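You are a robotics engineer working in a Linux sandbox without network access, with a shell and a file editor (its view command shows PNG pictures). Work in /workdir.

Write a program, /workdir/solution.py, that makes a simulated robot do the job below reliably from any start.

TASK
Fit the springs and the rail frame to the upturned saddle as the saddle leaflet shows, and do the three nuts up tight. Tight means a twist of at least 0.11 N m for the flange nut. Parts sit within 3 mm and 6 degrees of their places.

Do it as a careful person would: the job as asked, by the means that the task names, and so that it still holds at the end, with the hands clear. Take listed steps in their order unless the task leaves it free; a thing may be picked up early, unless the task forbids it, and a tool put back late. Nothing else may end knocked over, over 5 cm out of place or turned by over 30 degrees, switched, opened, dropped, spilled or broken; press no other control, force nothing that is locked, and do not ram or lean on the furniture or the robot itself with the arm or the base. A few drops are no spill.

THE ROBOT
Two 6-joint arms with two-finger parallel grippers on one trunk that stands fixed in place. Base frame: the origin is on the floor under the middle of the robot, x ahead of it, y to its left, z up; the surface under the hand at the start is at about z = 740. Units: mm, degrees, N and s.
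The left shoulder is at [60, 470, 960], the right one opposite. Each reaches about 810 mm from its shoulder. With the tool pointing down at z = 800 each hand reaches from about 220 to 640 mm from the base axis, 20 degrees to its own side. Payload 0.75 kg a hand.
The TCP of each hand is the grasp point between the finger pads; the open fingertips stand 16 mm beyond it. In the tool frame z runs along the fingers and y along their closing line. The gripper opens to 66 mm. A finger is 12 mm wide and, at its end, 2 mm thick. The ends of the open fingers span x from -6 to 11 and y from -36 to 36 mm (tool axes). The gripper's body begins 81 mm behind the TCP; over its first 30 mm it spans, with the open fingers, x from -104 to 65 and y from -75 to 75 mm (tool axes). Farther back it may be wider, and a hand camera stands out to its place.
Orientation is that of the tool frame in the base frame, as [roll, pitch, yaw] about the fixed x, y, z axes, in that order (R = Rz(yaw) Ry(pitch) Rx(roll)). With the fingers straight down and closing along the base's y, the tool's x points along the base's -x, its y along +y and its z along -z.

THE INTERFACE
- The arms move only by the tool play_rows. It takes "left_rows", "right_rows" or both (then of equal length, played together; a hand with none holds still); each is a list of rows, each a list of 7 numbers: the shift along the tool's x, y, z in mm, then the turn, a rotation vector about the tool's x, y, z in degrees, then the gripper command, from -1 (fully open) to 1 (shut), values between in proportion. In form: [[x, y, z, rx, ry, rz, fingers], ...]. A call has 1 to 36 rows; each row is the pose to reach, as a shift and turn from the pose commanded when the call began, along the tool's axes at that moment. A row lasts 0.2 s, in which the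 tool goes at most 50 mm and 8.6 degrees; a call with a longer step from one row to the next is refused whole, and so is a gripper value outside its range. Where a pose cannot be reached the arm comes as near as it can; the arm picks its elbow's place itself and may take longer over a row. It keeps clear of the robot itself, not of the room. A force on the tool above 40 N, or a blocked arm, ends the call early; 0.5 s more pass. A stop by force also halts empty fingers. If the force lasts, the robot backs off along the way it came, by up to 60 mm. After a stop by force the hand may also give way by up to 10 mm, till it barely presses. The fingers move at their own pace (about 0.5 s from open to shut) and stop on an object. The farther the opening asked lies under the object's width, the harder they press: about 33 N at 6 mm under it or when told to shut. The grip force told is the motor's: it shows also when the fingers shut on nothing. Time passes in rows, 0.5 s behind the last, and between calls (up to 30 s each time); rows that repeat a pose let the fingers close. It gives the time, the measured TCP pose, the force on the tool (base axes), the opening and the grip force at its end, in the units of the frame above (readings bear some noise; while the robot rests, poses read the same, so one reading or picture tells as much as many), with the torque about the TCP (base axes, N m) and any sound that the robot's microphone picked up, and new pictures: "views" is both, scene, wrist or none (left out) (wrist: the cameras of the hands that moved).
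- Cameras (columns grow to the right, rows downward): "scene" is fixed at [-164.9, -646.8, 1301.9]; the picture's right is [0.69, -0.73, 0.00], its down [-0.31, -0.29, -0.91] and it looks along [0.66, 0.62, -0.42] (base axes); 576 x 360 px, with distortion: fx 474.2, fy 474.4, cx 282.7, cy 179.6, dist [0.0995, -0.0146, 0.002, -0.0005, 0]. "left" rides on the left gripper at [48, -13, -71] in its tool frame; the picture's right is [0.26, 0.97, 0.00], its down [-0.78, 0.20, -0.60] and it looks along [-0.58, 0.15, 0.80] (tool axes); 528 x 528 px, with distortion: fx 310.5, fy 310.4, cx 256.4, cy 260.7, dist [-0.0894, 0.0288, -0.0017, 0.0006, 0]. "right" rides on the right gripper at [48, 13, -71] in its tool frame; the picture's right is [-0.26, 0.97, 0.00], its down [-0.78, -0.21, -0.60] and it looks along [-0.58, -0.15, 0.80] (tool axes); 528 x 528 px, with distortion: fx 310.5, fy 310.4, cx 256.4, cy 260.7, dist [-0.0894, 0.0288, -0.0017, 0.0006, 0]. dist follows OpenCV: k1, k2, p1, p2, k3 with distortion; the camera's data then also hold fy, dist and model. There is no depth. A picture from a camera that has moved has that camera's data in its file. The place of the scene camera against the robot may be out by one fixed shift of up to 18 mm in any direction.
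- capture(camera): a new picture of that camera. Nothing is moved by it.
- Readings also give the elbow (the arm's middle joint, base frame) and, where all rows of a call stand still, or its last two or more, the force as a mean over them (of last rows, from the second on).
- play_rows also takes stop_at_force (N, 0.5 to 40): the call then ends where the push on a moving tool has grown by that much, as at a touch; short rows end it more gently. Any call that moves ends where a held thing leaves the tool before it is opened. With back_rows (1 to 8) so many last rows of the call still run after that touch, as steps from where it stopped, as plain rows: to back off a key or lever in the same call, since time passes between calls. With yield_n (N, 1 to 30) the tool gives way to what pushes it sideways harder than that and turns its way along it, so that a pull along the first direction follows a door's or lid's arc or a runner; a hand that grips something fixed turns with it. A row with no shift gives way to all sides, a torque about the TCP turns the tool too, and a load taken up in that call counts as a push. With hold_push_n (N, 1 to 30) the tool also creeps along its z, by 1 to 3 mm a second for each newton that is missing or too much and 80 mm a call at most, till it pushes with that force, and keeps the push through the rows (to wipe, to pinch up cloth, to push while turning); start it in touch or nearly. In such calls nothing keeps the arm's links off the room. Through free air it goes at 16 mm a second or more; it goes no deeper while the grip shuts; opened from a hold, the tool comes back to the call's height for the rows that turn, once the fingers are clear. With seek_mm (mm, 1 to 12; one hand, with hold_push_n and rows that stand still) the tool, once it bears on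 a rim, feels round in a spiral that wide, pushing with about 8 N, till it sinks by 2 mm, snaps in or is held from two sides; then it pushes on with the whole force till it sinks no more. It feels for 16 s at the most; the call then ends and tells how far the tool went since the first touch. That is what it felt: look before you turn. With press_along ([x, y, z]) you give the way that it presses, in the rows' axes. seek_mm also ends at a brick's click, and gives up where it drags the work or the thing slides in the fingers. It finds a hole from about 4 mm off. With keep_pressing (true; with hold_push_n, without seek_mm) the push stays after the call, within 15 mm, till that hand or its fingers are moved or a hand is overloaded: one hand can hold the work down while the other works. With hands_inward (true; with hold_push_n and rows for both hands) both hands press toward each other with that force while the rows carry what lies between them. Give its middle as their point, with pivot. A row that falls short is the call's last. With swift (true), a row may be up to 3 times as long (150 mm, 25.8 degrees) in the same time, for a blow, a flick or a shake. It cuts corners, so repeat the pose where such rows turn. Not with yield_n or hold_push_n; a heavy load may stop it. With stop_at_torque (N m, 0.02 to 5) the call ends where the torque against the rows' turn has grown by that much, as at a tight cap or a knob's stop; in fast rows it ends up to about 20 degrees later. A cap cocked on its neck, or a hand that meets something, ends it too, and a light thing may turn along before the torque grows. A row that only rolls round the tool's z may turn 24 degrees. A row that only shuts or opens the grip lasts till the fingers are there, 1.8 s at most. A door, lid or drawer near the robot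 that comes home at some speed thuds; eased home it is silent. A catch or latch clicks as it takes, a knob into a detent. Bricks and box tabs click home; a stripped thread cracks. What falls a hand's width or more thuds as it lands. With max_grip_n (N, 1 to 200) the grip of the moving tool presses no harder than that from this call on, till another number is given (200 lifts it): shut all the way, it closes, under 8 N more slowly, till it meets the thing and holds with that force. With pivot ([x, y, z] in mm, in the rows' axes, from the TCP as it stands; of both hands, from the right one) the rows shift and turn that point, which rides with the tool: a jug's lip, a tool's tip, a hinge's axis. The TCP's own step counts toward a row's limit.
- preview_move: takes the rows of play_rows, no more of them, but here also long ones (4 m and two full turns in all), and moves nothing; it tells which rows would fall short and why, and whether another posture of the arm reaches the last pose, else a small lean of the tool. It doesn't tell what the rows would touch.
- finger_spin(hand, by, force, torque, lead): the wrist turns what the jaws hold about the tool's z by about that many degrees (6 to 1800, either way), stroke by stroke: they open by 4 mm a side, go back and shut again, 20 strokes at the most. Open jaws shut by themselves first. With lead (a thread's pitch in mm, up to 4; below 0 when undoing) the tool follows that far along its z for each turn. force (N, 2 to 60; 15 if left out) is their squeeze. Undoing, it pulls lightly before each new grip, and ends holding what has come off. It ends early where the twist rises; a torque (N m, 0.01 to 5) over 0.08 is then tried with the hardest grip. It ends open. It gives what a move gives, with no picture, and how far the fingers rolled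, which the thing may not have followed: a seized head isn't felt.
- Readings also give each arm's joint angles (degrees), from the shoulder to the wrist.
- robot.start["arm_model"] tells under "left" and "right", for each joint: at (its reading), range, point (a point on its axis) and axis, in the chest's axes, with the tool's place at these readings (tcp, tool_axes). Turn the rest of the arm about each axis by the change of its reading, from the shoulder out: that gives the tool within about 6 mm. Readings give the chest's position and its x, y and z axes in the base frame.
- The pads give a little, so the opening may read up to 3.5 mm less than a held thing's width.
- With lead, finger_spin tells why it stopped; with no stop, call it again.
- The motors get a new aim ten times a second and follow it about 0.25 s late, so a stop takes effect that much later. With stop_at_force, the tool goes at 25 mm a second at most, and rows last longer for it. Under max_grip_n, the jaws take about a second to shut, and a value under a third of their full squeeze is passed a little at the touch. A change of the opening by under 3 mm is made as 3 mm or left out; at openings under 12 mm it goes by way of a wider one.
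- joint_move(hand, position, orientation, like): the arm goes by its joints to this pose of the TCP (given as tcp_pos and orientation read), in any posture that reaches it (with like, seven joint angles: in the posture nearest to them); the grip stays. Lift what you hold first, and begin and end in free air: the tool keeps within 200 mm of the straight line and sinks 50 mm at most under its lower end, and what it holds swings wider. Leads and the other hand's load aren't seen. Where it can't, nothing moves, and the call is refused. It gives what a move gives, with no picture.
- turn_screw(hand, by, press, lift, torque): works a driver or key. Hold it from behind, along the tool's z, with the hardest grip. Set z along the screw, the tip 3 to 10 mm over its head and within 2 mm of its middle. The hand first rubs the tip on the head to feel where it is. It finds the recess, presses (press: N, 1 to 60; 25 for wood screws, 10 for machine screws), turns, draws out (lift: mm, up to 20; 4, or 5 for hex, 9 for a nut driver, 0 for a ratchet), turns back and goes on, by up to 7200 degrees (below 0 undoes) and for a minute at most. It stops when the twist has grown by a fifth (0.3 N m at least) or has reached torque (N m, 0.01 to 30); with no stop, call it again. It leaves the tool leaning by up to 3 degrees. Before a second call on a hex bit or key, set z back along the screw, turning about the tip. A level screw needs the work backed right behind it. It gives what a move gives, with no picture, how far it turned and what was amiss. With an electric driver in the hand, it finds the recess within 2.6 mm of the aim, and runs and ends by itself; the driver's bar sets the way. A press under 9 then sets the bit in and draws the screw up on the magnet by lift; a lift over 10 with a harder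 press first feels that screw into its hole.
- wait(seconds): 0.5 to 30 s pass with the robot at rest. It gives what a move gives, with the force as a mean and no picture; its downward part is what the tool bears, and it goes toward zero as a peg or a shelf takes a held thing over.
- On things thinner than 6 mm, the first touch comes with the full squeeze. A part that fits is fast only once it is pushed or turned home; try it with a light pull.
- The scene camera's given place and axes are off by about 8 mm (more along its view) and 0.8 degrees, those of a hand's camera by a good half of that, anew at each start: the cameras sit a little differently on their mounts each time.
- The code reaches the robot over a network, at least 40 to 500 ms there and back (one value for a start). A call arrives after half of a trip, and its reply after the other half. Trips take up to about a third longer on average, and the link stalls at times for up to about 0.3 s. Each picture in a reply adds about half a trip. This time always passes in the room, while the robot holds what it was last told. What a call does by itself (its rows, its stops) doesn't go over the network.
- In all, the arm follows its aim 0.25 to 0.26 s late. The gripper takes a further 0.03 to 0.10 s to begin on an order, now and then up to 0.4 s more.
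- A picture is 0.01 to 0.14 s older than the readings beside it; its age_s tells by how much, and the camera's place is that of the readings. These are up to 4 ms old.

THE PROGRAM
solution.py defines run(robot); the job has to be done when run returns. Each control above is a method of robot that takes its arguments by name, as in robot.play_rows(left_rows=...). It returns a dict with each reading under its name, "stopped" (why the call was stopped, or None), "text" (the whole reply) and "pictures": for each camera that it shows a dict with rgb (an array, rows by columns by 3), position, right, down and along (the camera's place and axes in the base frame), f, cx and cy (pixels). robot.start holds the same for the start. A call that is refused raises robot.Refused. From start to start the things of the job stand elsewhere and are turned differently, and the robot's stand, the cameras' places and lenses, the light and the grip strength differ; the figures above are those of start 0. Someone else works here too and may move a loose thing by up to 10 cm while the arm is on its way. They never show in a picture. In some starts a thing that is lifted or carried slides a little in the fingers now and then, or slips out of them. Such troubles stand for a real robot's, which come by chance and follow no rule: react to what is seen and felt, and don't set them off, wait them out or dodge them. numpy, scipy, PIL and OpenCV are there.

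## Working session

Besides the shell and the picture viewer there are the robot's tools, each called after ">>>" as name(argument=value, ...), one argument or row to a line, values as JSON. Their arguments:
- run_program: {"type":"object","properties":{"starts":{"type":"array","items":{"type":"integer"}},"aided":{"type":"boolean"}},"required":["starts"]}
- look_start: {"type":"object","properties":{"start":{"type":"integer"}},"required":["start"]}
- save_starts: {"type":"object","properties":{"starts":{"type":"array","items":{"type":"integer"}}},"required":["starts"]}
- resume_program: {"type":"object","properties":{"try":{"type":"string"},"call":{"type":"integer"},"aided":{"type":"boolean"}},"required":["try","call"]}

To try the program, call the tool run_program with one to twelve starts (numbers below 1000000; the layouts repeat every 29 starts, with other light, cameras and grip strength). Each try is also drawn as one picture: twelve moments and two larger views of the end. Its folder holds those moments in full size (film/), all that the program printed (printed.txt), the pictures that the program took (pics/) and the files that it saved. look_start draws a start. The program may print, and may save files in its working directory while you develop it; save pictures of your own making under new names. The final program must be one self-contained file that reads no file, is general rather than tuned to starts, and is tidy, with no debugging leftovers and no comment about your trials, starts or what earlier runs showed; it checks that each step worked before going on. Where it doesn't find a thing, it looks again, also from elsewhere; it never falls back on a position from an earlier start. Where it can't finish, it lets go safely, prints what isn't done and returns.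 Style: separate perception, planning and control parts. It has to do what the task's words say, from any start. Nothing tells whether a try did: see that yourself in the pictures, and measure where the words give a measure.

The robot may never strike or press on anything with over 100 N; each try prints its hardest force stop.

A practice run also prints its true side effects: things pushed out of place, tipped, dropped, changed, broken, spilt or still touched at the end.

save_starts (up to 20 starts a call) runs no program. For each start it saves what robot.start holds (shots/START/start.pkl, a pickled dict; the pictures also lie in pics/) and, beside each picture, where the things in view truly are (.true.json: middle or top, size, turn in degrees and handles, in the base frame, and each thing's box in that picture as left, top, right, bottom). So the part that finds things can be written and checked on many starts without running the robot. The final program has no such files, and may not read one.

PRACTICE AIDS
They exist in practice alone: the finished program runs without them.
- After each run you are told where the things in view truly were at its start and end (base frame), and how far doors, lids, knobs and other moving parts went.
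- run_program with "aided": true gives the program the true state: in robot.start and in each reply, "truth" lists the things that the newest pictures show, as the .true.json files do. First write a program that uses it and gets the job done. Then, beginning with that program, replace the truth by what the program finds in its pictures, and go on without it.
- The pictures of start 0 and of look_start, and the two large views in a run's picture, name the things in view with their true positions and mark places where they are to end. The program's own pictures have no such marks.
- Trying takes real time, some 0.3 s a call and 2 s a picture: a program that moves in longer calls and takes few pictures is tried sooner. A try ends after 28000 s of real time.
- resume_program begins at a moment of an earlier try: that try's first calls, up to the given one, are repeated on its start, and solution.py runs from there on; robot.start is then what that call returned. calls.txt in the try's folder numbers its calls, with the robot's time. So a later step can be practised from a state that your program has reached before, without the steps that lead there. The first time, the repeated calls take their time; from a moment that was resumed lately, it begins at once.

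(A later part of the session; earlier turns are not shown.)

View /workdir/tmp/a.png

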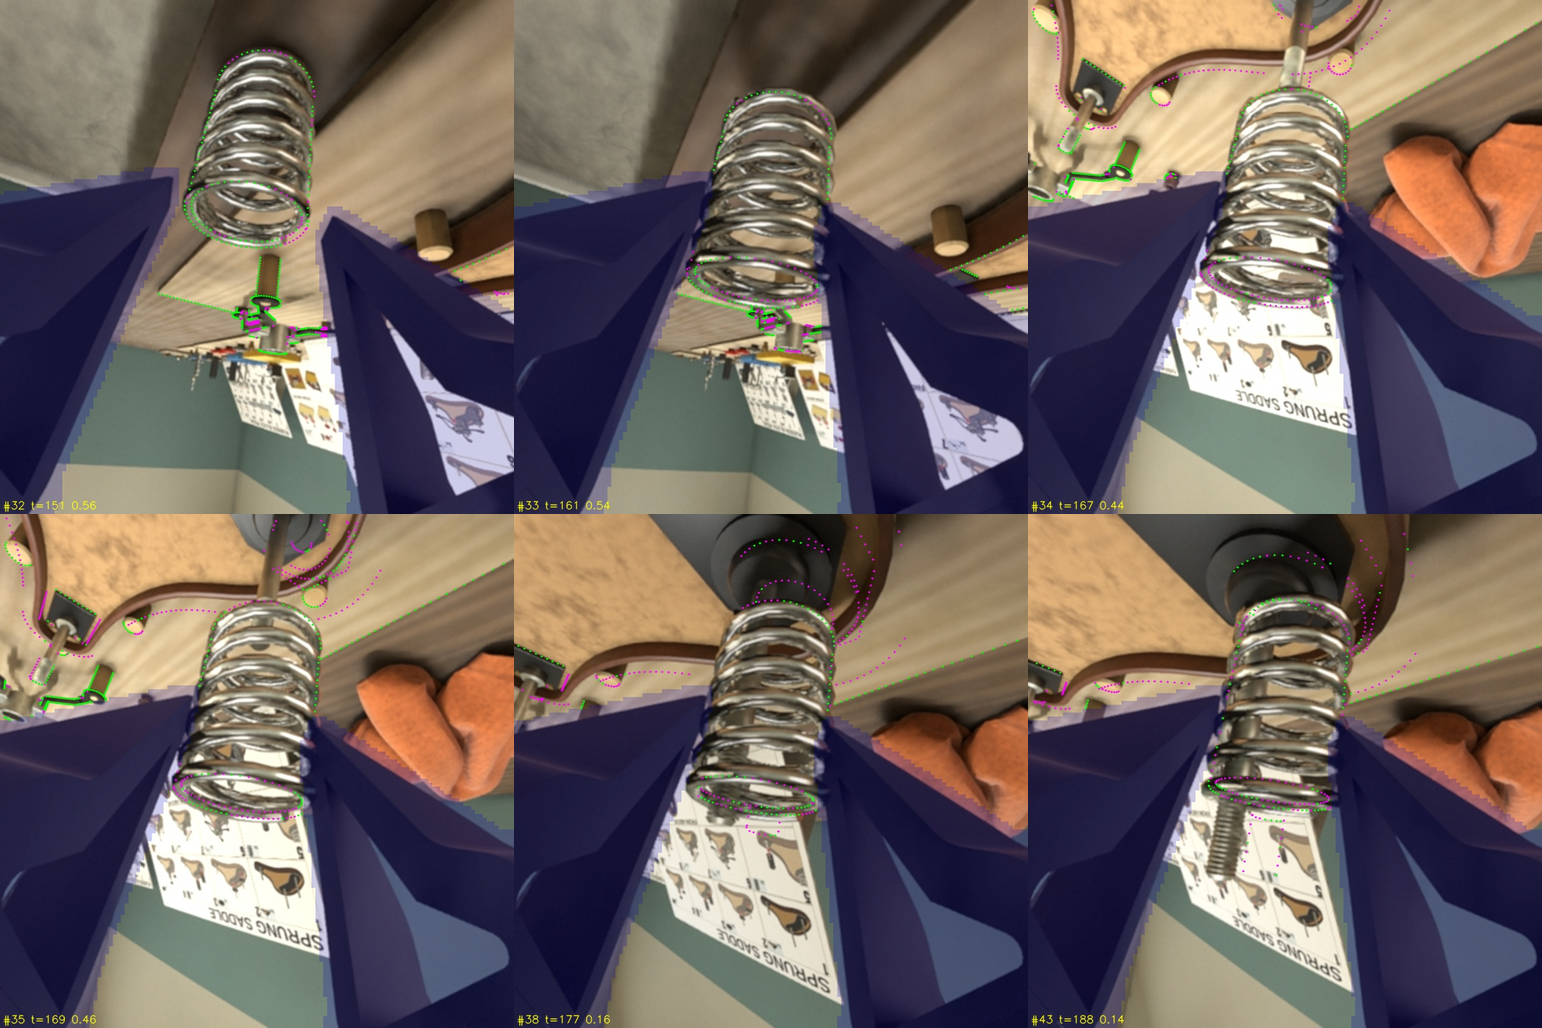

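```bash
cd /workdir && ls && wc -l src/*.py dev/*.py && cat src/10_geometry.py src/20_solids.py
```

```text
dev
old
pics
runs
shots
solution.py
src
start0
tmp
   101 src/10_geometry.py
   217 src/20_solids.py
   244 src/30_picture.py
   206 src/40_kit.py
   128 src/50_kinematics.py
   224 src/60_scene.py
   251 src/70_planning.py
   183 src/80_arm.py
   117 src/85_handling.py
    35 dev/base.py
    17 dev/click.py
    46 dev/common.py
     9 dev/draw.py
    13 dev/err.py
    54 dev/fingerfit.py
    67 dev/geo.py
    65 dev/geofit.py
    87 dev/hooks.py
    35 dev/kin.py
     6 dev/load.py
    29 dev/off.py
     4 dev/ov.py
    98 dev/sfm.py
    13 dev/sheet.py
     9 dev/t_detect.py
    19 dev/t_leaf.py
    17 dev/t_ortho.py
    41 dev/t_plan.py
    10 dev/t_refit.py
    10 dev/t_ring.py
    22 dev/t_spring.py
     7 dev/t_zoomfit.py
  2384 total
import copy
import itertools
from functools import cached_property

import cv2
import numpy as np
from scipy.interpolate import CubicSpline
from scipy.linalg import block_diag
from scipy.spatial import ConvexHull
from scipy.spatial.transform import Rotation


# ======================================================================================
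# Geometry (mm and degrees; a pose is a 4 x 4 matrix)
# ======================================================================================

X_AXIS, Y_AXIS, Z_AXIS = np.eye(3)


def unit(v):
    v = np.asarray(v, float)
    return v / np.maximum(np.linalg.norm(v, axis=-1, keepdims=True), 1e-9)


def length(v):
    return float(np.linalg.norm(v))


def turn(rotvec):
    return cv2.Rodrigues(np.radians(np.asarray(rotvec, float)))[0]


def rotvec_of(matrix):
    return Rotation.from_matrix(matrix[:3, :3]).as_rotvec(degrees=True)


def pose(place=(0, 0, 0), rotation=None):
    matrix = np.eye(4)
    matrix[:3, 3] = place
    if rotation is not None:
        matrix[:3, :3] = rotation
    return matrix


def flat_pose(x, y, z, yaw=0.0):
    return pose((x, y, z), turn(yaw * Z_AXIS))


def inverse(matrix):
    return pose(-matrix[:3, :3].T @ matrix[:3, 3], matrix[:3, :3].T)


def carry(matrix, points):
    return np.asarray(points, float) @ matrix[:3, :3].T + matrix[:3, 3]


def nudged(matrix, twist):
    """The pose shifted by twist[:3] and turned about its own origin by twist[3:]."""
    return pose(matrix[:3, 3] + twist[:3], turn(twist[3:]) @ matrix[:3, :3])


def twist_between(start, end):
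    return np.r_[end[:3, 3] - start[:3, 3], rotvec_of(end[:3, :3] @ start[:3, :3].T)]


def shifted(matrix, shift):
    return pose(matrix[:3, 3] + shift, matrix[:3, :3])


def turned_about(matrix, point, rotvec):
    rotation = turn(rotvec)
    return pose(point + rotation @ (matrix[:3, 3] - point), rotation @ matrix[:3, :3])


def angle_between(a, b):
    return float(np.degrees(np.arctan2(length(np.cross(a, b)), np.dot(a, b))))


def swing(a, b):
    """The shortest rotation vector that takes direction a to direction b."""
    return unit(np.cross(a, b)) * angle_between(a, b)


def bearing(v):
    return float(np.degrees(np.arctan2(v[1], v[0])))


def wrapped(angle, period=360.0):
    return (angle + period / 2) % period - period / 2


def circle(count):
    angles = (np.arange(count) + 0.5) * 2 * np.pi / count
    return np.c_[np.cos(angles), np.sin(angles), np.zeros(count)]


def along(start, end, step):
    count = max(1, int(round(length(np.subtract(end, start)) / step)))
    return start + (np.arange(count)[:, None] + 0.5) / count * np.subtract(end, start)


# ======================================================================================
# Solids: each gives its outline as seen from an eye, and where rays strike it
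# ======================================================================================

DARK, LIGHT, IRON, STEEL, BRASS, COIL = range(6)    # how a solid stands out from what is behind it
WIRE, HOLE, CREASE = range(6, 9)                    # marks on a body: a bright line, a dark spot, any edge


def grazing(points, tangents, outward, eye, rounding):
    """Outline points of a rounded edge, with the normals of their planes through the eye."""
    normals = unit(np.cross(tangents, points - eye))
    normals *= np.where(np.sum(normals * outward, 1) < 0, -1.0, 1.0)[:, None]
    return points + rounding * normals, normals


def wall_outline(base, outward, low, high, eye, rounding):
    """The outline of an upright wall: its far edge where it faces the eye, else its near one."""
    near, far = (high, low) if eye[2] > (low + high) / 2 else (low, high)
    facing = np.sum((eye - base) * outward, 1) > 0
    points = base - rounding * outward
    heights = np.where(facing, far, near)
    points[:, 2] = heights + rounding * np.sign((low + high) / 2 - heights)
    return (*grazing(points, np.cross(Z_AXIS, outward), outward, eye, rounding), facing)


def slab_span(eye, rays, low, high):
    rise = np.where(np.abs(rays[:, 2]) < 1e-6, 1e-6, rays[:, 2])
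    a, b = (low - eye[2]) / rise, (high - eye[2]) / rise
    return np.maximum(np.minimum(a, b), 0.0), np.maximum(a, b)


class Rod:
    def __init__(self, start, end, radius, look, step=2.5):
        self.start, self.end = np.array(start, float), np.array(end, float)
        self.radius, self.look = radius, look
        self.axis, self.span = unit(self.end - self.start), length(self.end - self.start)
        self.line = along(self.start, self.end, step)

    def outline(self, eye):
        side = unit(np.cross(self.axis, self.line - eye))
        normals = np.r_[side, -side]
        return np.r_[self.line, self.line] + self.radius * normals, normals

    def strike(self, eye, rays):
        offset, slant = self.start - eye, rays @ self.axis
        place = (slant * (rays @ offset) - offset @ self.axis) / np.maximum(1 - slant ** 2, 1e-6)
        nearest = offset + np.clip(place, 0, self.span)[:, None] * self.axis
        depth = np.sum(nearest * rays, 1)
        gap = np.sum(nearest ** 2, 1) - depth ** 2
        return np.where((gap < self.radius ** 2) & (depth > 0), depth, np.inf)

    def surface(self):
        return self.line, np.full(len(self.line), self.radius)


class Disc:
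    """An upright cylinder, with or without a bore. edges: which of its edges show well."""

    def __init__(self, x, y, radius, low, high, look, bore=0.0, rounding=0.0, edges=("rim",), step=2.0):
        self.centre, self.radius, self.low, self.high = np.array([x, y, 0.0]), radius, low, high
        self.look, self.bore, self.rounding, self.edges = look, bore, rounding, edges
        self.ring = circle(max(10, int(round(2 * np.pi * radius / step))))
        self.flank = Rod((x, y, low), (x, y, high), radius, look)

    def outline(self, eye):
        pieces = [(np.zeros((0, 3)), np.zeros((0, 3)))]
        if "rim" in self.edges or "top" in self.edges:
            points, normals, facing = wall_outline(self.centre + self.radius * self.ring, self.ring,
                                                   self.low, self.high, eye, self.rounding)
            keep = np.ones_like(facing) if "rim" in self.edges else ~facing
            pieces.append((points[keep], normals[keep]))
        if "flank" in self.edges and length((eye - self.centre)[:2]) > 2 * self.radius:
            pieces.append(self.flank.outline(eye))
        if "bore" in self.edges:
            ring = circle(16)
            pieces.append(wall_outline(self.centre + self.bore * ring, -ring, self.low, self.high, eye, 0)[:2])
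        return tuple(np.concatenate(column) for column in zip(*pieces))

    def strike(self, eye, rays):
        enter, leave = slab_span(eye, rays, self.low, self.high)
        offset, flat = (eye - self.centre)[:2], rays[:, :2]
        speed, lead = np.maximum(np.sum(flat ** 2, 1), 1e-9), flat @ offset

        def radius2(depth):
            return offset @ offset + 2 * lead * depth + speed * depth ** 2

        nearest = np.clip(-lead / speed, enter, np.maximum(leave, enter))
        struck = (leave > enter) & (radius2(nearest) < self.radius ** 2)
        struck &= np.maximum(radius2(enter), radius2(leave)) > self.bore ** 2
        side = (-lead - np.sqrt(np.maximum(lead ** 2 - speed * (offset @ offset - self.radius ** 2), 0))) / speed
        return np.where(struck, np.maximum(enter, side), np.inf)

    def surface(self):
        levels = np.linspace(self.low, self.high, 2 + int((self.high - self.low) / 6))
        rings = [self.centre + self.radius * self.ring[::2] + z * Z_AXIS for z in levels]
        rings.append(self.centre + self.radius / 2 * self.ring[::3] + self.high * Z_AXIS)
        points = np.concatenate(rings)
        return points, np.zeros(len(points))


class Ring:
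    """A round mark on whichever of a body's level faces is turned to the eye. side: 1 its near part, -1 its far part."""

    def __init__(self, x, y, radius, low, high, look, side=0, step=2.0):
        self.centre, self.radius, self.low, self.high = np.array([x, y, 0.0]), radius, low, high
        self.look, self.side = look, side
        self.ring = circle(max(12, int(round(2 * np.pi * radius / step))))

    def outline(self, eye):
        points = self.centre + self.radius * self.ring + (self.high if eye[2] > self.low else self.low) * Z_AXIS
        keep = self.side * np.sum(unit(eye - points) * self.ring, 1) >= 0.05 * abs(self.side)
        return grazing(points[keep], np.cross(Z_AXIS, self.ring[keep]), self.ring[keep], eye, 0)

    def strike(self, eye, rays):
        return np.full(len(rays), np.inf)

    def surface(self):
        return np.zeros((0, 3)), np.zeros(0)


class Prism:
    """An upright prism over a polygon that is given anticlockwise."""

    def __init__(self, corners, low, high, look, rounding=0.0, edges=("rim",), step=2.5):
        self.corners = np.c_[np.array(corners, float), np.zeros(len(corners))]
        self.low, self.high, self.look, self.rounding, self.edges = low, high, look, rounding, edges
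        self.sides = np.roll(self.corners, -1, 0) - self.corners
        lines = [along(a, a + side, step) for a, side in zip(self.corners, self.sides)]
        self.base = np.concatenate(lines)
        self.outward = np.repeat(unit(np.cross(self.sides, Z_AXIS)), [len(line) for line in lines], 0)

    def outline(self, eye):
        points, normals, facing = wall_outline(self.base, self.outward, self.low, self.high, eye, self.rounding)
        keep = np.full(len(points), "rim" in self.edges) | (~facing & ("top" in self.edges))
        return points[keep], normals[keep]

    def covers(self, points):
        above = self.corners[:, 1] > points[:, 1:2]
        run = self.sides[:, 0] / np.where(np.abs(self.sides[:, 1]) < 1e-9, 1e-9, self.sides[:, 1])
        crossing = self.corners[:, 0] + (points[:, 1:2] - self.corners[:, 1]) * run > points[:, :1]
        return np.sum((above != np.roll(above, -1, 1)) & crossing, 1) % 2 == 1

    def strike(self, eye, rays):
        enter, leave = slab_span(eye, rays, self.low, self.high)
        struck = np.full(len(rays), np.inf)
        for share in (1.0, 0.5, 0.0):
            depth = enter + share * (leave - enter)
            struck = np.where((leave > enter) & self.covers(eye + depth[:, None] * rays), depth, struck)
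        return struck

    def surface(self):
        points = np.r_[self.base + self.low * Z_AXIS, self.base + self.high * Z_AXIS]
        return points, np.zeros(len(points))


class Skirt:
    """The saddle's wall, whose top is a round bead along a closed curve."""

    look = DARK

    def __init__(self, half_curve, height, radius, count=200):
        half = np.array(half_curve, float)
        knots = np.r_[half, half[-2::-1] * (-1, 1)]
        steps = np.r_[0, np.cumsum(np.linalg.norm(np.diff(knots, axis=0), axis=1))]
        spline = CubicSpline(steps, knots, bc_type="periodic")
        places = np.arange(count) * steps[-1] / count
        self.line = np.c_[spline(places), np.full(count, height)]
        self.tangents = unit(np.c_[spline(places, 1), np.zeros(count)])
        self.outward = np.cross(self.tangents, Z_AXIS)
        self.height, self.radius = height, radius
        self.outer = Prism((self.line + radius * self.outward)[::4, :2], 0, height, DARK)
        self.inner = Prism((self.line - radius * self.outward)[::4, :2], 0, height, DARK)

    def outline(self, eye):
        sight = unit(self.line - eye)
        lean = np.sum(sight * self.outward, 1)
        side = np.sign(lean)[:, None] * self.outward
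        points, normals = grazing(self.line, self.tangents, side, eye, self.radius)
        keep = (lean > 0.2) | (lean < -0.08)
        return points[keep], normals[keep]

    def strike(self, eye, rays):
        enter, leave = slab_span(eye, rays, 0.0, self.height)
        top, foot = eye + enter[:, None] * rays, eye + leave[:, None] * rays
        floor = top + (foot - top) * 0.3
        inside = self.inner.covers(top) & self.inner.covers(floor)
        struck = (self.outer.covers(top) | self.outer.covers(floor) | self.outer.covers(foot)) & ~inside
        return np.where(struck & (leave > enter), enter, np.inf)

    def surface(self):
        return self.line, np.full(len(self.line), self.radius)


class Hull:
    """The convex hull of some points; it only hides and obstructs."""

    def __init__(self, points):
        self.planes = np.unique(np.round(ConvexHull(points).equations, 6), axis=0)

    def hides(self, eye, rays, margin):
        height, rate = self.planes[:, :3] @ eye + self.planes[:, 3] - margin, rays @ self.planes[:, :3].T
        depth = -height / np.where(np.abs(rate) < 1e-9, 1e-9, rate)
        return np.where(rate < 0, depth, 0).max(1) < np.where(rate >= 0, depth, np.inf).min(1)

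    def distance(self, points):
        return (points @ self.planes[:, :3].T + self.planes[:, 3]).max(-1)


def box(x0, x1, y0, y1):
    return [(x0, y0), (x1, y0), (x1, y1), (x0, y1)]


def mirrored(half):
    """A polygon or point set from its half at x >= 0."""
    return list(half) + [(-x, y) for x, y in half[::-1] if x > 0]
```

```bash
cd /workdir && cat src/30_picture.py src/40_kit.py
```

```text
class Body:
    """Solids that move as one. Its pose is None while its place is unknown."""

    def __init__(self, solids, where=None):
        self.solids, self.pose = solids, where
        self.sharp = solids[0].look != COIL     # whether its outline is fine enough to steer by

    def outline(self, eye):
        local = carry(inverse(self.pose), eye)
        pieces = [solid.outline(local) for solid in self.solids]
        looks = np.repeat([solid.look for solid in self.solids], [len(points) for points, _ in pieces])
        points, normals = (np.concatenate(column) for column in zip(*pieces))
        return carry(self.pose, points), normals @ self.pose[:3, :3].T, looks

    def strikes(self, eye, rays):
        local, turned = carry(inverse(self.pose), eye), rays @ self.pose[:3, :3]
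        return [(solid.look, solid.strike(local, turned)) for solid in self.solids]

    def surface(self):
        points, radii = (np.concatenate(column) for column in zip(*(solid.surface() for solid in self.solids)))
        return carry(self.pose, points), radii

    def at(self, where):
        return Body(self.solids, where)


# ======================================================================================
# Perception: pictures, their edges, and poses fitted to the edges
# ======================================================================================


class Picture:
    """A hand camera's picture. Its pose (x right, y down, z along the view) is set from outside."""

    def __init__(self, data):
        self.size = np.array(np.shape(data["rgb"])[1::-1])
        self.focal = np.array([data["f"], data.get("fy", data["f"])], float)
        self.centre = np.array([data["cx"], data["cy"]], float)
        self.dist = np.array(data.get("dist", np.zeros(5)), float)
        self.pose = np.eye(4)
        self.free = np.ones(self.size[::-1], bool)      # where the fingers are not
        self.wood, self.evidence = 0.4, {}              # the warmth of the board in it; layers made from that
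        red, green, blue = cv2.split(cv2.GaussianBlur(np.asarray(data["rgb"], np.float32), (0, 0), 0.6))
        self.bright, self.blue = (red + green) / 2 + 12, blue + 12

    @property
    def eye(self):
        return self.pose[:3, 3]

    @cached_property
    def warm(self):
        """High on brass, middling on wood and leather, low on iron and steel, in light and shade alike."""
        return np.log(self.bright / self.blue)

    def coil_layers(self, width):
        """With gaps of that many pixels closed: the warmth, and the depth of the fine pattern."""
        brush = cv2.getStructuringElement(cv2.MORPH_ELLIPSE, (int(width) | 1,) * 2)
        level = np.log(self.bright + 12)
        pattern = cv2.morphologyEx(level, cv2.MORPH_CLOSE, brush) - cv2.morphologyEx(level, cv2.MORPH_OPEN, brush)
        return cv2.morphologyEx(self.warm, cv2.MORPH_OPEN, brush), pattern

    def project(self, points):
        """Pixels of points; points that are not well ahead of the lens land far outside."""
        local = (np.asarray(points, float) - self.eye) @ self.pose[:3, :3]
        depth = np.maximum(local[..., 2], 1e-3)
        x, y = local[..., 0] / depth, local[..., 1] / depth
        r2 = x * x + y * y
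        ahead = r2 < 2.6
        x, y, r2 = np.where(ahead, x, 0), np.where(ahead, y, 0), np.where(ahead, r2, 0)
        k1, k2, p1, p2, k3 = self.dist
        gain = 1 + r2 * (k1 + r2 * (k2 + r2 * k3))
        bent = np.stack([x * gain + 2 * p1 * x * y + p2 * (r2 + 2 * x * x),
                         y * gain + 2 * p2 * x * y + p1 * (r2 + 2 * y * y)], -1)
        return np.where(ahead[..., None], bent * self.focal + self.centre, -1e4)

    def rays(self, pixels):
        matrix = np.array([[self.focal[0], 0, self.centre[0]], [0, self.focal[1], self.centre[1]], [0, 0, 1]])
        flat = cv2.undistortPointsIter(np.asarray(pixels, float).reshape(-1, 1, 2), matrix, self.dist,
                                       None, None, (cv2.TERM_CRITERIA_COUNT, 12, 0)).reshape(-1, 2)
        return unit(np.c_[flat, np.ones(len(flat))]) @ self.pose[:3, :3].T

    def framed(self, pixels, border=4):
        return np.all((pixels >= border) & (pixels < self.size - 1 - border), -1)

    def shows(self, pixels):
        column, row = np.moveaxis(np.clip(np.rint(pixels), 0, self.size - 1).astype(int), -1, 0)
        return self.framed(pixels) & self.free[row, column]

    @staticmethod
    def sample(layer, pixels):
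        pixels = pixels.astype(np.float32)
        return cv2.remap(layer, pixels[..., 0], pixels[..., 1], cv2.INTER_LINEAR, borderMode=cv2.BORDER_REPLICATE)

    def edge_strength(self, pixels, looks, grain):
        """Along each row of pixels (half a grain apart, going outward): how much it looks like that edge."""
        def slope(layer, relative):
            values = self.sample(layer, pixels)
            return (values[:, 2:] - values[:, :-2]) / (cv2.blur(values, (21, 1))[:, 1:-1] + 8 if relative else 1)

        def soft(layer):
            return cv2.GaussianBlur(layer, (0, 0), 0.7 * grain)

        rise = coil = wire = slope(self.bright, True)
        warming = rise - slope(self.blue, True)
        contrast = 0.3 * np.abs(rise)
        if np.any((looks == COIL) | (looks == WIRE)):
            warmth, pattern = self.coil_layers(np.clip(7 * grain, 7, 25))
            coil = 1.5 * slope(soft(warmth), False) - 0.4 * slope(soft(pattern), False)
            shine = np.log(self.sample(soft(self.blue), pixels) + 20)
            wire = 0.5 * (shine - cv2.blur(shine, (15, 1)))[:, 1:-1]
        return np.choose(looks[:, None], [rise, -rise, warming + 0.4 * rise + 0.5 * contrast,
                                          1.3 * warming + contrast * np.clip(1 + 40 * warming, 0, 1),
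                                          -1.3 * warming + contrast * np.clip(1 - 40 * warming, 0, 1),
                                          coil, wire, rise, np.abs(rise)])


class Edges:
    """Outline points in one picture, each with the edges found across it."""

    CANDIDATES, FAINTEST, CLEAR = 3, 0.02, 0.07

    def __init__(self, picture, points, normals, looks, owners=None):
        self.picture, self.points, self.normals, self.looks, self.owners = picture, points, normals, looks, owners
        self.pixels = picture.project(points)
        across = (picture.project(points + 0.05 * normals) - self.pixels) / 0.05
        scale, rough = np.maximum(np.linalg.norm(across, axis=1), 1e-3), (looks == COIL) | (looks == WIRE)
        self.grain = max(1.0, 0.9 * np.median(scale[rough])) if rough.any() else 1.0    # springs have no fine outline
        self.scale = scale / np.where(rough, self.grain, 1.0)
        self.across = across / self.scale[:, None]

    def search(self, reach):
        """The offsets of the strongest edges within reach (pixels), and the trust in each."""
        if not len(self.points):
            return np.zeros((2, 0, self.CANDIDATES))
        steps = np.arange(-2 * reach - 8, 2 * reach + 9) / 2
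        strength = self.picture.edge_strength(self.pixels[:, None] + steps[:, None] * self.across[:, None],
                                              self.looks, self.grain)
        strength = cv2.GaussianBlur(strength, (5, 1), 1.0)[:, 6:-6]
        before, here, after = strength[:, :-2], strength[:, 1:-1], strength[:, 2:]
        peaks = np.where((here >= before) & (here > after) & (here > self.FAINTEST), here, 0)
        places = steps[8:-8] + 0.25 * (after - before) / np.maximum(2 * here - before - after, 1e-9)
        best = np.argsort(-peaks, axis=1)[:, :self.CANDIDATES]
        strengths = np.take_along_axis(peaks, best, 1)
        trust = np.minimum(strengths / self.CLEAR, 1) * np.sqrt(strengths / np.maximum(strengths[:, :1], 1e-6))
        return np.where(strengths > 0, np.take_along_axis(places, best, 1), 1e3), trust

    def slopes(self, centre):
        """Pixels that the outline moves per mm of shift and per degree of turn about centre."""
        return self.scale[:, None] * np.c_[self.normals, np.radians(np.cross(self.points - centre, self.normals))]


def clear_edges(picture, bodies, others):
    """The bodies' outlines where they are in the picture, unhidden and not inside their own body."""
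    outlines = [body.outline(picture.eye) for body in bodies]
    owners = np.repeat(np.arange(len(bodies)), [len(outline[0]) for outline in outlines])
    points, normals, looks = (np.concatenate(column) for column in zip(*outlines))
    keep = np.flatnonzero(picture.shows(picture.project(points)))
    depth = np.linalg.norm(points[keep] - picture.eye, axis=1)
    beside = points[keep] + normals[keep] * (0.7 + 2.0 * depth / picture.focal[0])[:, None]
    rays, clear = unit(beside - picture.eye), np.ones(len(keep), bool)
    for index, body in enumerate(list(bodies) + list(others)):
        for look, struck in body.strikes(picture.eye, rays):
            alike = (looks[keep] == look) & (look != LIGHT) & ((owners[keep] == index) | (look == COIL))
            behind = (struck > depth - 0.5) | ((looks[keep] >= WIRE) & (owners[keep] == index))
            clear &= behind & ~(alike & np.isfinite(struck))
    keep = keep[clear]
    return Edges(picture, points[keep], normals[keep], looks[keep], owners[keep])


class Fit:
    """The poses near `starts` whose outlines lie best on edges.

    sight(*poses) gives pairs of Edges and their slopes; the columns of `spread` are one-sigma twists.
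    share: the part of the outline that lies on an edge; count: its points; covariance: of the twists.
    """

    GUESSES, POINT_WEIGHT = 500, 0.7

    def __init__(self, sight, starts, spread):
        self.sight, self.starts, self.spread = sight, starts, spread
        self.steps, self.information = np.zeros(spread.shape[1]), np.eye(spread.shape[1])
        self.share, self.count = 0.0, 0
        reach = self._look(None)
        if reach > 5:
            self._search(reach)
            self._look(5)
        for tolerances in ((3.0, 2.0, 1.5), (1.2, 1.0, 1.0)):
            if self.count:
                self.steps = self._descend(self.steps, tolerances)
                self._look(4)
        if self.count:
            self.steps = self._descend(self.steps, (1.0, 1.0))
            self.share = float(np.mean(self._match(self.steps[None], 1.5)[1]))
        self.pose = self.poses[0]
        self.covariance = spread @ np.linalg.inv(self.information) @ spread.T
        self.support = self.share * self.count

    @property
    def poses(self):
        return [nudged(start, twist) for start, twist in zip(self.starts, (self.spread @ self.steps).reshape(-1, 6))]

    def _look(self, reach):
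        self.origin = self.steps
        views = self.sight(*self.poses)
        self.slopes = np.concatenate([slopes for _, slopes in views]) @ self.spread
        self.count = len(self.slopes)
        if not self.count:
            return 0
        reach = reach or int(np.clip(2.5 * np.percentile(np.linalg.norm(self.slopes, axis=1), 85) + 1, 4, 40))
        self.offsets, self.trust = np.concatenate([edges.search(reach) for edges, _ in views], 1)
        return reach

    def _match(self, steps, tolerance, every=1):
        misses = self.offsets[::every] - ((steps - self.origin) @ self.slopes[::every].T)[..., None]
        weights = self.trust[::every] / (1 + (misses / tolerance) ** 2) ** 2
        best = np.argmax(weights, -1)[..., None]
        return np.take_along_axis(misses, best, -1)[..., 0], np.take_along_axis(weights, best, -1)[..., 0]

    def _descend(self, steps, tolerances):
        for tolerance in tolerances:
            misses, weights = (row[0] for row in self._match(steps[None], tolerance))
            weights = weights * self.POINT_WEIGHT / tolerance ** 2
            self.information = np.eye(len(steps)) + self.slopes.T @ (self.slopes * weights[:, None])
            steps = steps + np.linalg.solve(self.information, self.slopes.T @ (weights * misses) - steps)
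        return steps

    def _search(self, reach):
        guesses = np.random.default_rng(0).normal(0, 1.15, (self.GUESSES, len(self.steps)))
        guesses[0] = 0
        wide = 1.5 + reach / 6
        scores = self._match(guesses, wide, 1 + self.count // 250)[1].sum(1)
        tolerances = np.geomspace(wide, 1.5, 7)
        ends = np.array([self._descend(guess, tolerances) for guess in guesses[np.argsort(-scores)[:8]]])
        self.steps = ends[np.argmax(self._match(ends, 2.0)[1].sum(1) - 0.5 * np.sum(ends ** 2, 1))]


def fit_body(body, pictures, others, spread):
    def sight(where):
        views = [clear_edges(picture, [body.at(where)], others) for picture in pictures]
        return [(edges, edges.slopes(where[:3, 3])) for edges in views]

    return Fit(sight, [body.pose], spread)


# ======================================================================================
# The kit. Places are in the board's frame: its origin is the middle of its top, y runs
# from the saddle's nose to its rear
# ======================================================================================

TABLE_Z, BOARD_THICKNESS = 740.0, 9.0
BOARD_HALF = np.array([150.0, 370.0])
TABLE_CORNER = np.array([-205.0, 430.0])
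SADDLE_ON_BOARD = flat_pose(-25, 4, 0)
STUD_TIPS = np.array([(-60, 76, 112.2), (60, 76, 112.2), (0, -94.1, 82.0)])     # in the saddle's frame
PLATE_TOP = 23.2
PLATE = mirrored([(0, 67.9), (60.1, 49.9), (82, 55.8), (86.1, 82), (66, 104), (0, 113.9)])
RIM = [(0, -126.5), (11, -123.5), (18.2, -115), (21, -102), (22.4, -81), (25.2, -59), (31.2, -35.4), (43.1, -10),
       (57, 7.3), (78.4, 28.4), (92, 48), (97.2, 66.5), (94.1, 88), (80, 107.8), (59.6, 118.8), (34.3, 124.9),
       (0, 127.3)]
FRAME_ON_POSTS = flat_pose(-40, -241, 35.5)
FRAME_EYES = np.array([(-60, 76, 0), (60, 76, 0), (0, -94.1, -26.6)])
TUBE = np.array([0, -7.1, 25.1])
NUT_FLATS = 13.0


def saddle_body():
    solids = [Skirt(RIM, 28.1, 2.5), Prism(PLATE, 21.2, PLATE_TOP, IRON),
              Prism(box(-15, 15, -114.1, -72.2), 21.5, 22.7, IRON), Disc(0, -94.1, 7, 23, 30, STEEL, edges=())]
    solids += [Disc(x, y, 2.65, 24.2, 24.7, BRASS) for x, y in mirrored([(0, 103.8), (28, 99.8), (10, -110.1)])]
    solids += [Disc(x, y, 4, 30, z - 18, STEEL, edges=()) for x, y, z in STUD_TIPS]
    solids += [Disc(x, y, 4, z - 18, z, STEEL, rounding=0.8, edges=("top", "flank")) for x, y, z in STUD_TIPS]
    return Body(solids, SADDLE_ON_BOARD)


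def board_body():
    x, y = BOARD_HALF
    solids = [Prism(box(-x, x, -y, y), -BOARD_THICKNESS, 0, LIGHT, edges=("top",), step=5)]
    solids += [Disc(x - 25, y + 5, 7.3, 0, 24.5, LIGHT, rounding=1.0, edges=("top",))
               for x, y in mirrored([(108.5, 57), (61.8, 130), (38.6, -59.3), (0, -139.8)])]
    solids += [Disc(x, y, 8, 0, z, DARK, edges=("flank",)) for x, y, z in carry(FRAME_ON_POSTS, FRAME_EYES)]
    return Body(solids, np.eye(4))


def surroundings():
    """Points and radii of what is not drawn: the low seats of the parts, the leaflet and what lies beyond it."""
    def patch(xs, ys, z, radius):
        return [(x, y, z, radius) for x in xs for y in ys]

    seats = patch((-95, -20), (190, 330), 6, 11) + patch((56, 63, 70, 77, 84), (253, 317), 6, 4)
    seats += patch((75,), (-177, -239, -301), 6, 7)
    leaflet = [(176 + 0.53 * z, y, z - 9, 10) for z in range(0, 300, 12) for y in range(-490, -59, 14)]
    beyond = patch(range(200, 300, 14), range(-40, 410, 14), 45, 10) + patch(range(90, 300, 14), range(-560, -499, 14), 30, 10)
    return np.array(seats + leaflet + beyond, float)


def floor_height(points):
    on_board = np.all(np.abs(points[..., :2]) < BOARD_HALF + 1, -1)
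    on_table = (points[..., 0] > TABLE_CORNER[0] - 8) & (points[..., 1] < TABLE_CORNER[1] + 8)
    return np.where(on_board, 0.0, np.where(on_table, -BOARD_THICKNESS, -200.0))


def frame_solids():
    bends = np.array([(56.5, 63.6, 1.2), (46.4, 47.3, 2.8), (21.1, 23.7, 2.7), (21.1, -36.4, 2.2),
                      (9.6, -67.4, -23.8), (3.5, -87.7, -22.6)])
    solids = [Rod(a * (side, 1, 1), b * (side, 1, 1), 3.0, IRON) for side in (-1, 1) for a, b in zip(bends, bends[1:])]
    solids += [Disc(x, y, radius, z, z + 3, IRON, bore=5.5, rounding=0.5, edges=("rim", "bore"))
               for (x, y, z), radius in zip(FRAME_EYES, (11.1, 11.1, 13.1))]
    solids += [Prism(box(x, x + 10.5, -18.7, 4.1), -2, 12.4, STEEL, rounding=1.0) for x in (-24.2, 13.7)]
    return solids + [Disc(0, TUBE[1], 14.4, -4, TUBE[2], STEEL, bore=11.3, rounding=0.4, edges=("top",))]


def hexagon(flats):
    return circle(6)[:, :2] * flats / np.sqrt(3)


def ring_probes(radius, heights, count=10):
    return np.concatenate([circle(count) * radius + z * Z_AXIS for z in heights])


class Kind:
    """A sort of part. Its own frame has z up, as it is fitted.

    period: the yaw after which it looks the same (0: round); evidence: the picture layer that shows it;
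    inside and outside: points where that layer should and should not show something.
    """

    def __init__(self, name, solids, period, evidence, inside, outside, least_score=0.45, least_share=0.5):
        self.name, self.solids, self.period = name, solids, period
        self.least_score, self.least_share = least_score, least_share
        self.evidence, self.inside, self.outside = evidence, np.array(inside, float), np.array(outside, float)
        points, radii = Body(solids, np.eye(4)).surface()
        self.height = float(np.max(points[:, 2] + radii))
        self.radius = float(np.max(np.linalg.norm(points[:, :2], axis=1) + radii))


def cup_kind(name, spigot_up):
    flange, spigot = (0, 3) if spigot_up else (6, 0)
    solids = [Disc(0, 0, 21, flange, flange + 3, IRON, bore=4.5),
              Disc(0, 0, 12.8, spigot, spigot + 6, IRON, bore=4.5),
              Ring(0, 0, 21, flange, flange + 3, CREASE, side=1), Ring(0, 0, 4.5, 0, 9, HOLE, side=-1, step=1.0)]
    solids += [Ring(0, 0, 12.7, 0, 9, CREASE, side=1)] if spigot_up else []
    return Kind(name, solids, 0, "plain grey", np.r_[ring_probes(17, [4]), ring_probes(10, [6], 5)], ring_probes(27, [4]))


def spring_kind(name, radius, height):
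    """Its outline is a little inside its true size, because the chrome mirrors the wood at its edges."""
    levels = np.linspace(4, height - 2, 4)
    solids = [Disc(0, 0, radius - 0.4, 1.7, height + 0.2, COIL, bore=radius - 4.5, rounding=2.0, edges=("rim", "flank")),
              Ring(0, 0, radius - 2.5, 2, height - 2, WIRE)]
    kind = Kind(name, solids, 0, "coil", ring_probes(radius - 3, levels, 8), ring_probes(radius + 7, levels, 8), 0.25, 0.3)
    kind.radius, kind.height = radius, height
    return kind


def brace_kind():
    solids = [Disc(x, 0, 10.8, 0, 4, STEEL, bore=5.0, rounding=0.4, edges=("top",)) for x in (-60, 60)]
    solids.append(Prism(box(-53, 53, -8, 8), 0, 4, STEEL, rounding=0.4, edges=("top",)))
    line = np.linspace(-50, 50, 9)
    return Kind("cross brace", solids, 180, "plain grey",
                [(x, y, 4) for x in line for y in (-4, 4)] + [(x, y, 4) for x in (-61, 61) for y in (-8, 8)],
                [(x, y, 3) for x in line for y in (-14, 14)] + [(x, y, 3) for x in (-77, 77) for y in (-3, 0, 3)])


def frame_kind():
    solids = frame_solids()
    rails = np.concatenate([solid.line[2::5] for solid in solids if isinstance(solid, Rod)])
    eyes = np.concatenate([eye + circle(4) * 8.5 for eye in FRAME_EYES])
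    beside = np.r_[rails + 10 * X_AXIS, rails - 10 * X_AXIS]
    beside = beside[np.linalg.norm(beside[:, None, :2] - np.r_[rails, [TUBE]][:, :2], axis=2).min(1) > 8]
    return Kind("rail frame", solids, 360, "grey", np.r_[rails, eyes, [(-19, -7, 12), (19, -7, 12)]], beside, 0.15)


LOWER_CUP, UPPER_CUP = cup_kind("lower spring cup", True), cup_kind("upper spring cup", False)
LARGE_SPRING, NOSE_SPRING = spring_kind("large spring", 19.8, 60), spring_kind("nose spring", 11.8, 40)
FRAME, BRACE = frame_kind(), brace_kind()
NUT = Kind("flange nut", [Disc(0, 0, 9, 0, 2, BRASS, bore=4, step=1.0),
                          Prism(hexagon(NUT_FLATS), 2, 11, BRASS, rounding=0.3, step=1.0)],
           60, "brass", ring_probes(5, [3, 9], 6), ring_probes(15, [6]))


SEATS = {LOWER_CUP: [(-95, 190, 8), (-20, 190, 8)], UPPER_CUP: [(-95, 330, 4), (-20, 330, 4)], BRACE: [(70, 285, 9)],
         NUT: [(75, -177, 8), (75, -239, 8), (75, -301, 8)], FRAME: [tuple(FRAME_ON_POSTS[:3, 3])]}


class Part(Body):
    def __init__(self, kind, where):
        super().__init__(kind.solids, where)
        self.kind = kind


# ======================================================================================
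# The hand, in the tool's frame
# ======================================================================================

FULL_OPENING = 66.0
FINGERTIP = np.array([4.7, 0.0, 15.7])      # midway between the ends of the two fingers
MOUNTS = {"left": pose((48.2, -12.8, -71), turn((-31.16, -23.98, 72.43))),
          "right": pose((48.2, 12.8, -71), turn((-25.68, -33.36, 100.79)))}
FINGER_CORNERS = [np.array(corners, float) for corners in (      # y counts from the finger's tip outward
    [(10.2, 0.2, 15.7), (-0.8, 0.1, 15.6), (10, 3, 15.7), (-0.8, 3, 15.6),
     (-26, 7, -53), (22, 5.5, -42), (20.5, 26, -40), (-24, 28, -53)],
    [(x, y, z) for y in (5.5, 23.5)
     for x, z in ((22, -40), (27.5, -44), (29.5, -49), (28, -55), (21, -59), (21, -70), (-26, -70), (-26, -53))])]
FINGER_HULLS = [Hull(corners) for corners in FINGER_CORNERS]
FINGER_RIDGES = np.array([[(9.1, 0.23, 15.72), (0.3, 0.13, 15.6)], [(-1.2, 0.24, 14.4), (-19.8, 5.39, -37.2)],
                          [(9.6, 3.75, 12.6), (16.4, 17.67, -20.5)]])
HAND_CORNERS = [np.array([(x, y, z) for x in xs for y in ys for z in zs], float) for xs, ys, zs in (
    ((-104, 65), (-75, 75), (-81, -140)), ((28, 72), (-35, 35), (-66, -100)))]
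HAND_HULLS = [Hull(corners) for corners in HAND_CORNERS]


def finger_frames(opening):
    """Maps from the tool's frame to each finger's."""
    return [(np.array([1, side, 1]), np.array([0, opening / 2, 0])) for side in (1, -1)]


def free_of_fingers(picture, mount, opening):
    """Where the picture is not covered by the fingers."""
    columns, rows = picture.size // 4
    grid = np.stack(np.meshgrid(np.arange(columns), np.arange(rows)), -1).reshape(-1, 2) * 4 + 1.5
    rays = picture.rays(grid) @ picture.pose[:3, :3] @ mount[:3, :3].T
    hidden = np.zeros(len(rays), bool)
    for mirror, shift in finger_frames(opening):
        for hull in FINGER_HULLS:
            hidden |= hull.hides(mount[:3, 3] * mirror - shift, rays * mirror, 0.6)
    mask = cv2.resize(hidden.reshape(rows, columns).astype(np.uint8), tuple(picture.size), interpolation=cv2.INTER_NEAREST)
    return cv2.dilate(mask, np.ones((9, 9))) == 0


def fit_mount(side, views):
    """The camera's pose in the tool's frame, from pictures of the open fingers (with their openings)."""
    def sight(mount):
        pairs = []
        for picture, opening in views:
            picture = copy.copy(picture)
            picture.pose, outlines = mount, []
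            for mirror, shift in finger_frames(opening):
                ridges = (FINGER_RIDGES + shift) * mirror
                for start, end in ridges:
                    line = along(start, end, 1.2)
                    outlines.append(grazing(line, unit(end - start), line - ridges.mean((0, 1)), picture.eye, 0))
            points, normals = (np.concatenate(column) for column in zip(*outlines))
            keep = picture.framed(picture.project(points))
            edges = Edges(picture, points[keep], normals[keep], np.full(keep.sum(), IRON))
            pairs.append((edges, -edges.slopes(picture.eye)))
        return pairs

    return Fit(sight, [MOUNTS[side]], np.diag([3, 3, 3, 0.3, 0.3, 0.3]))
```

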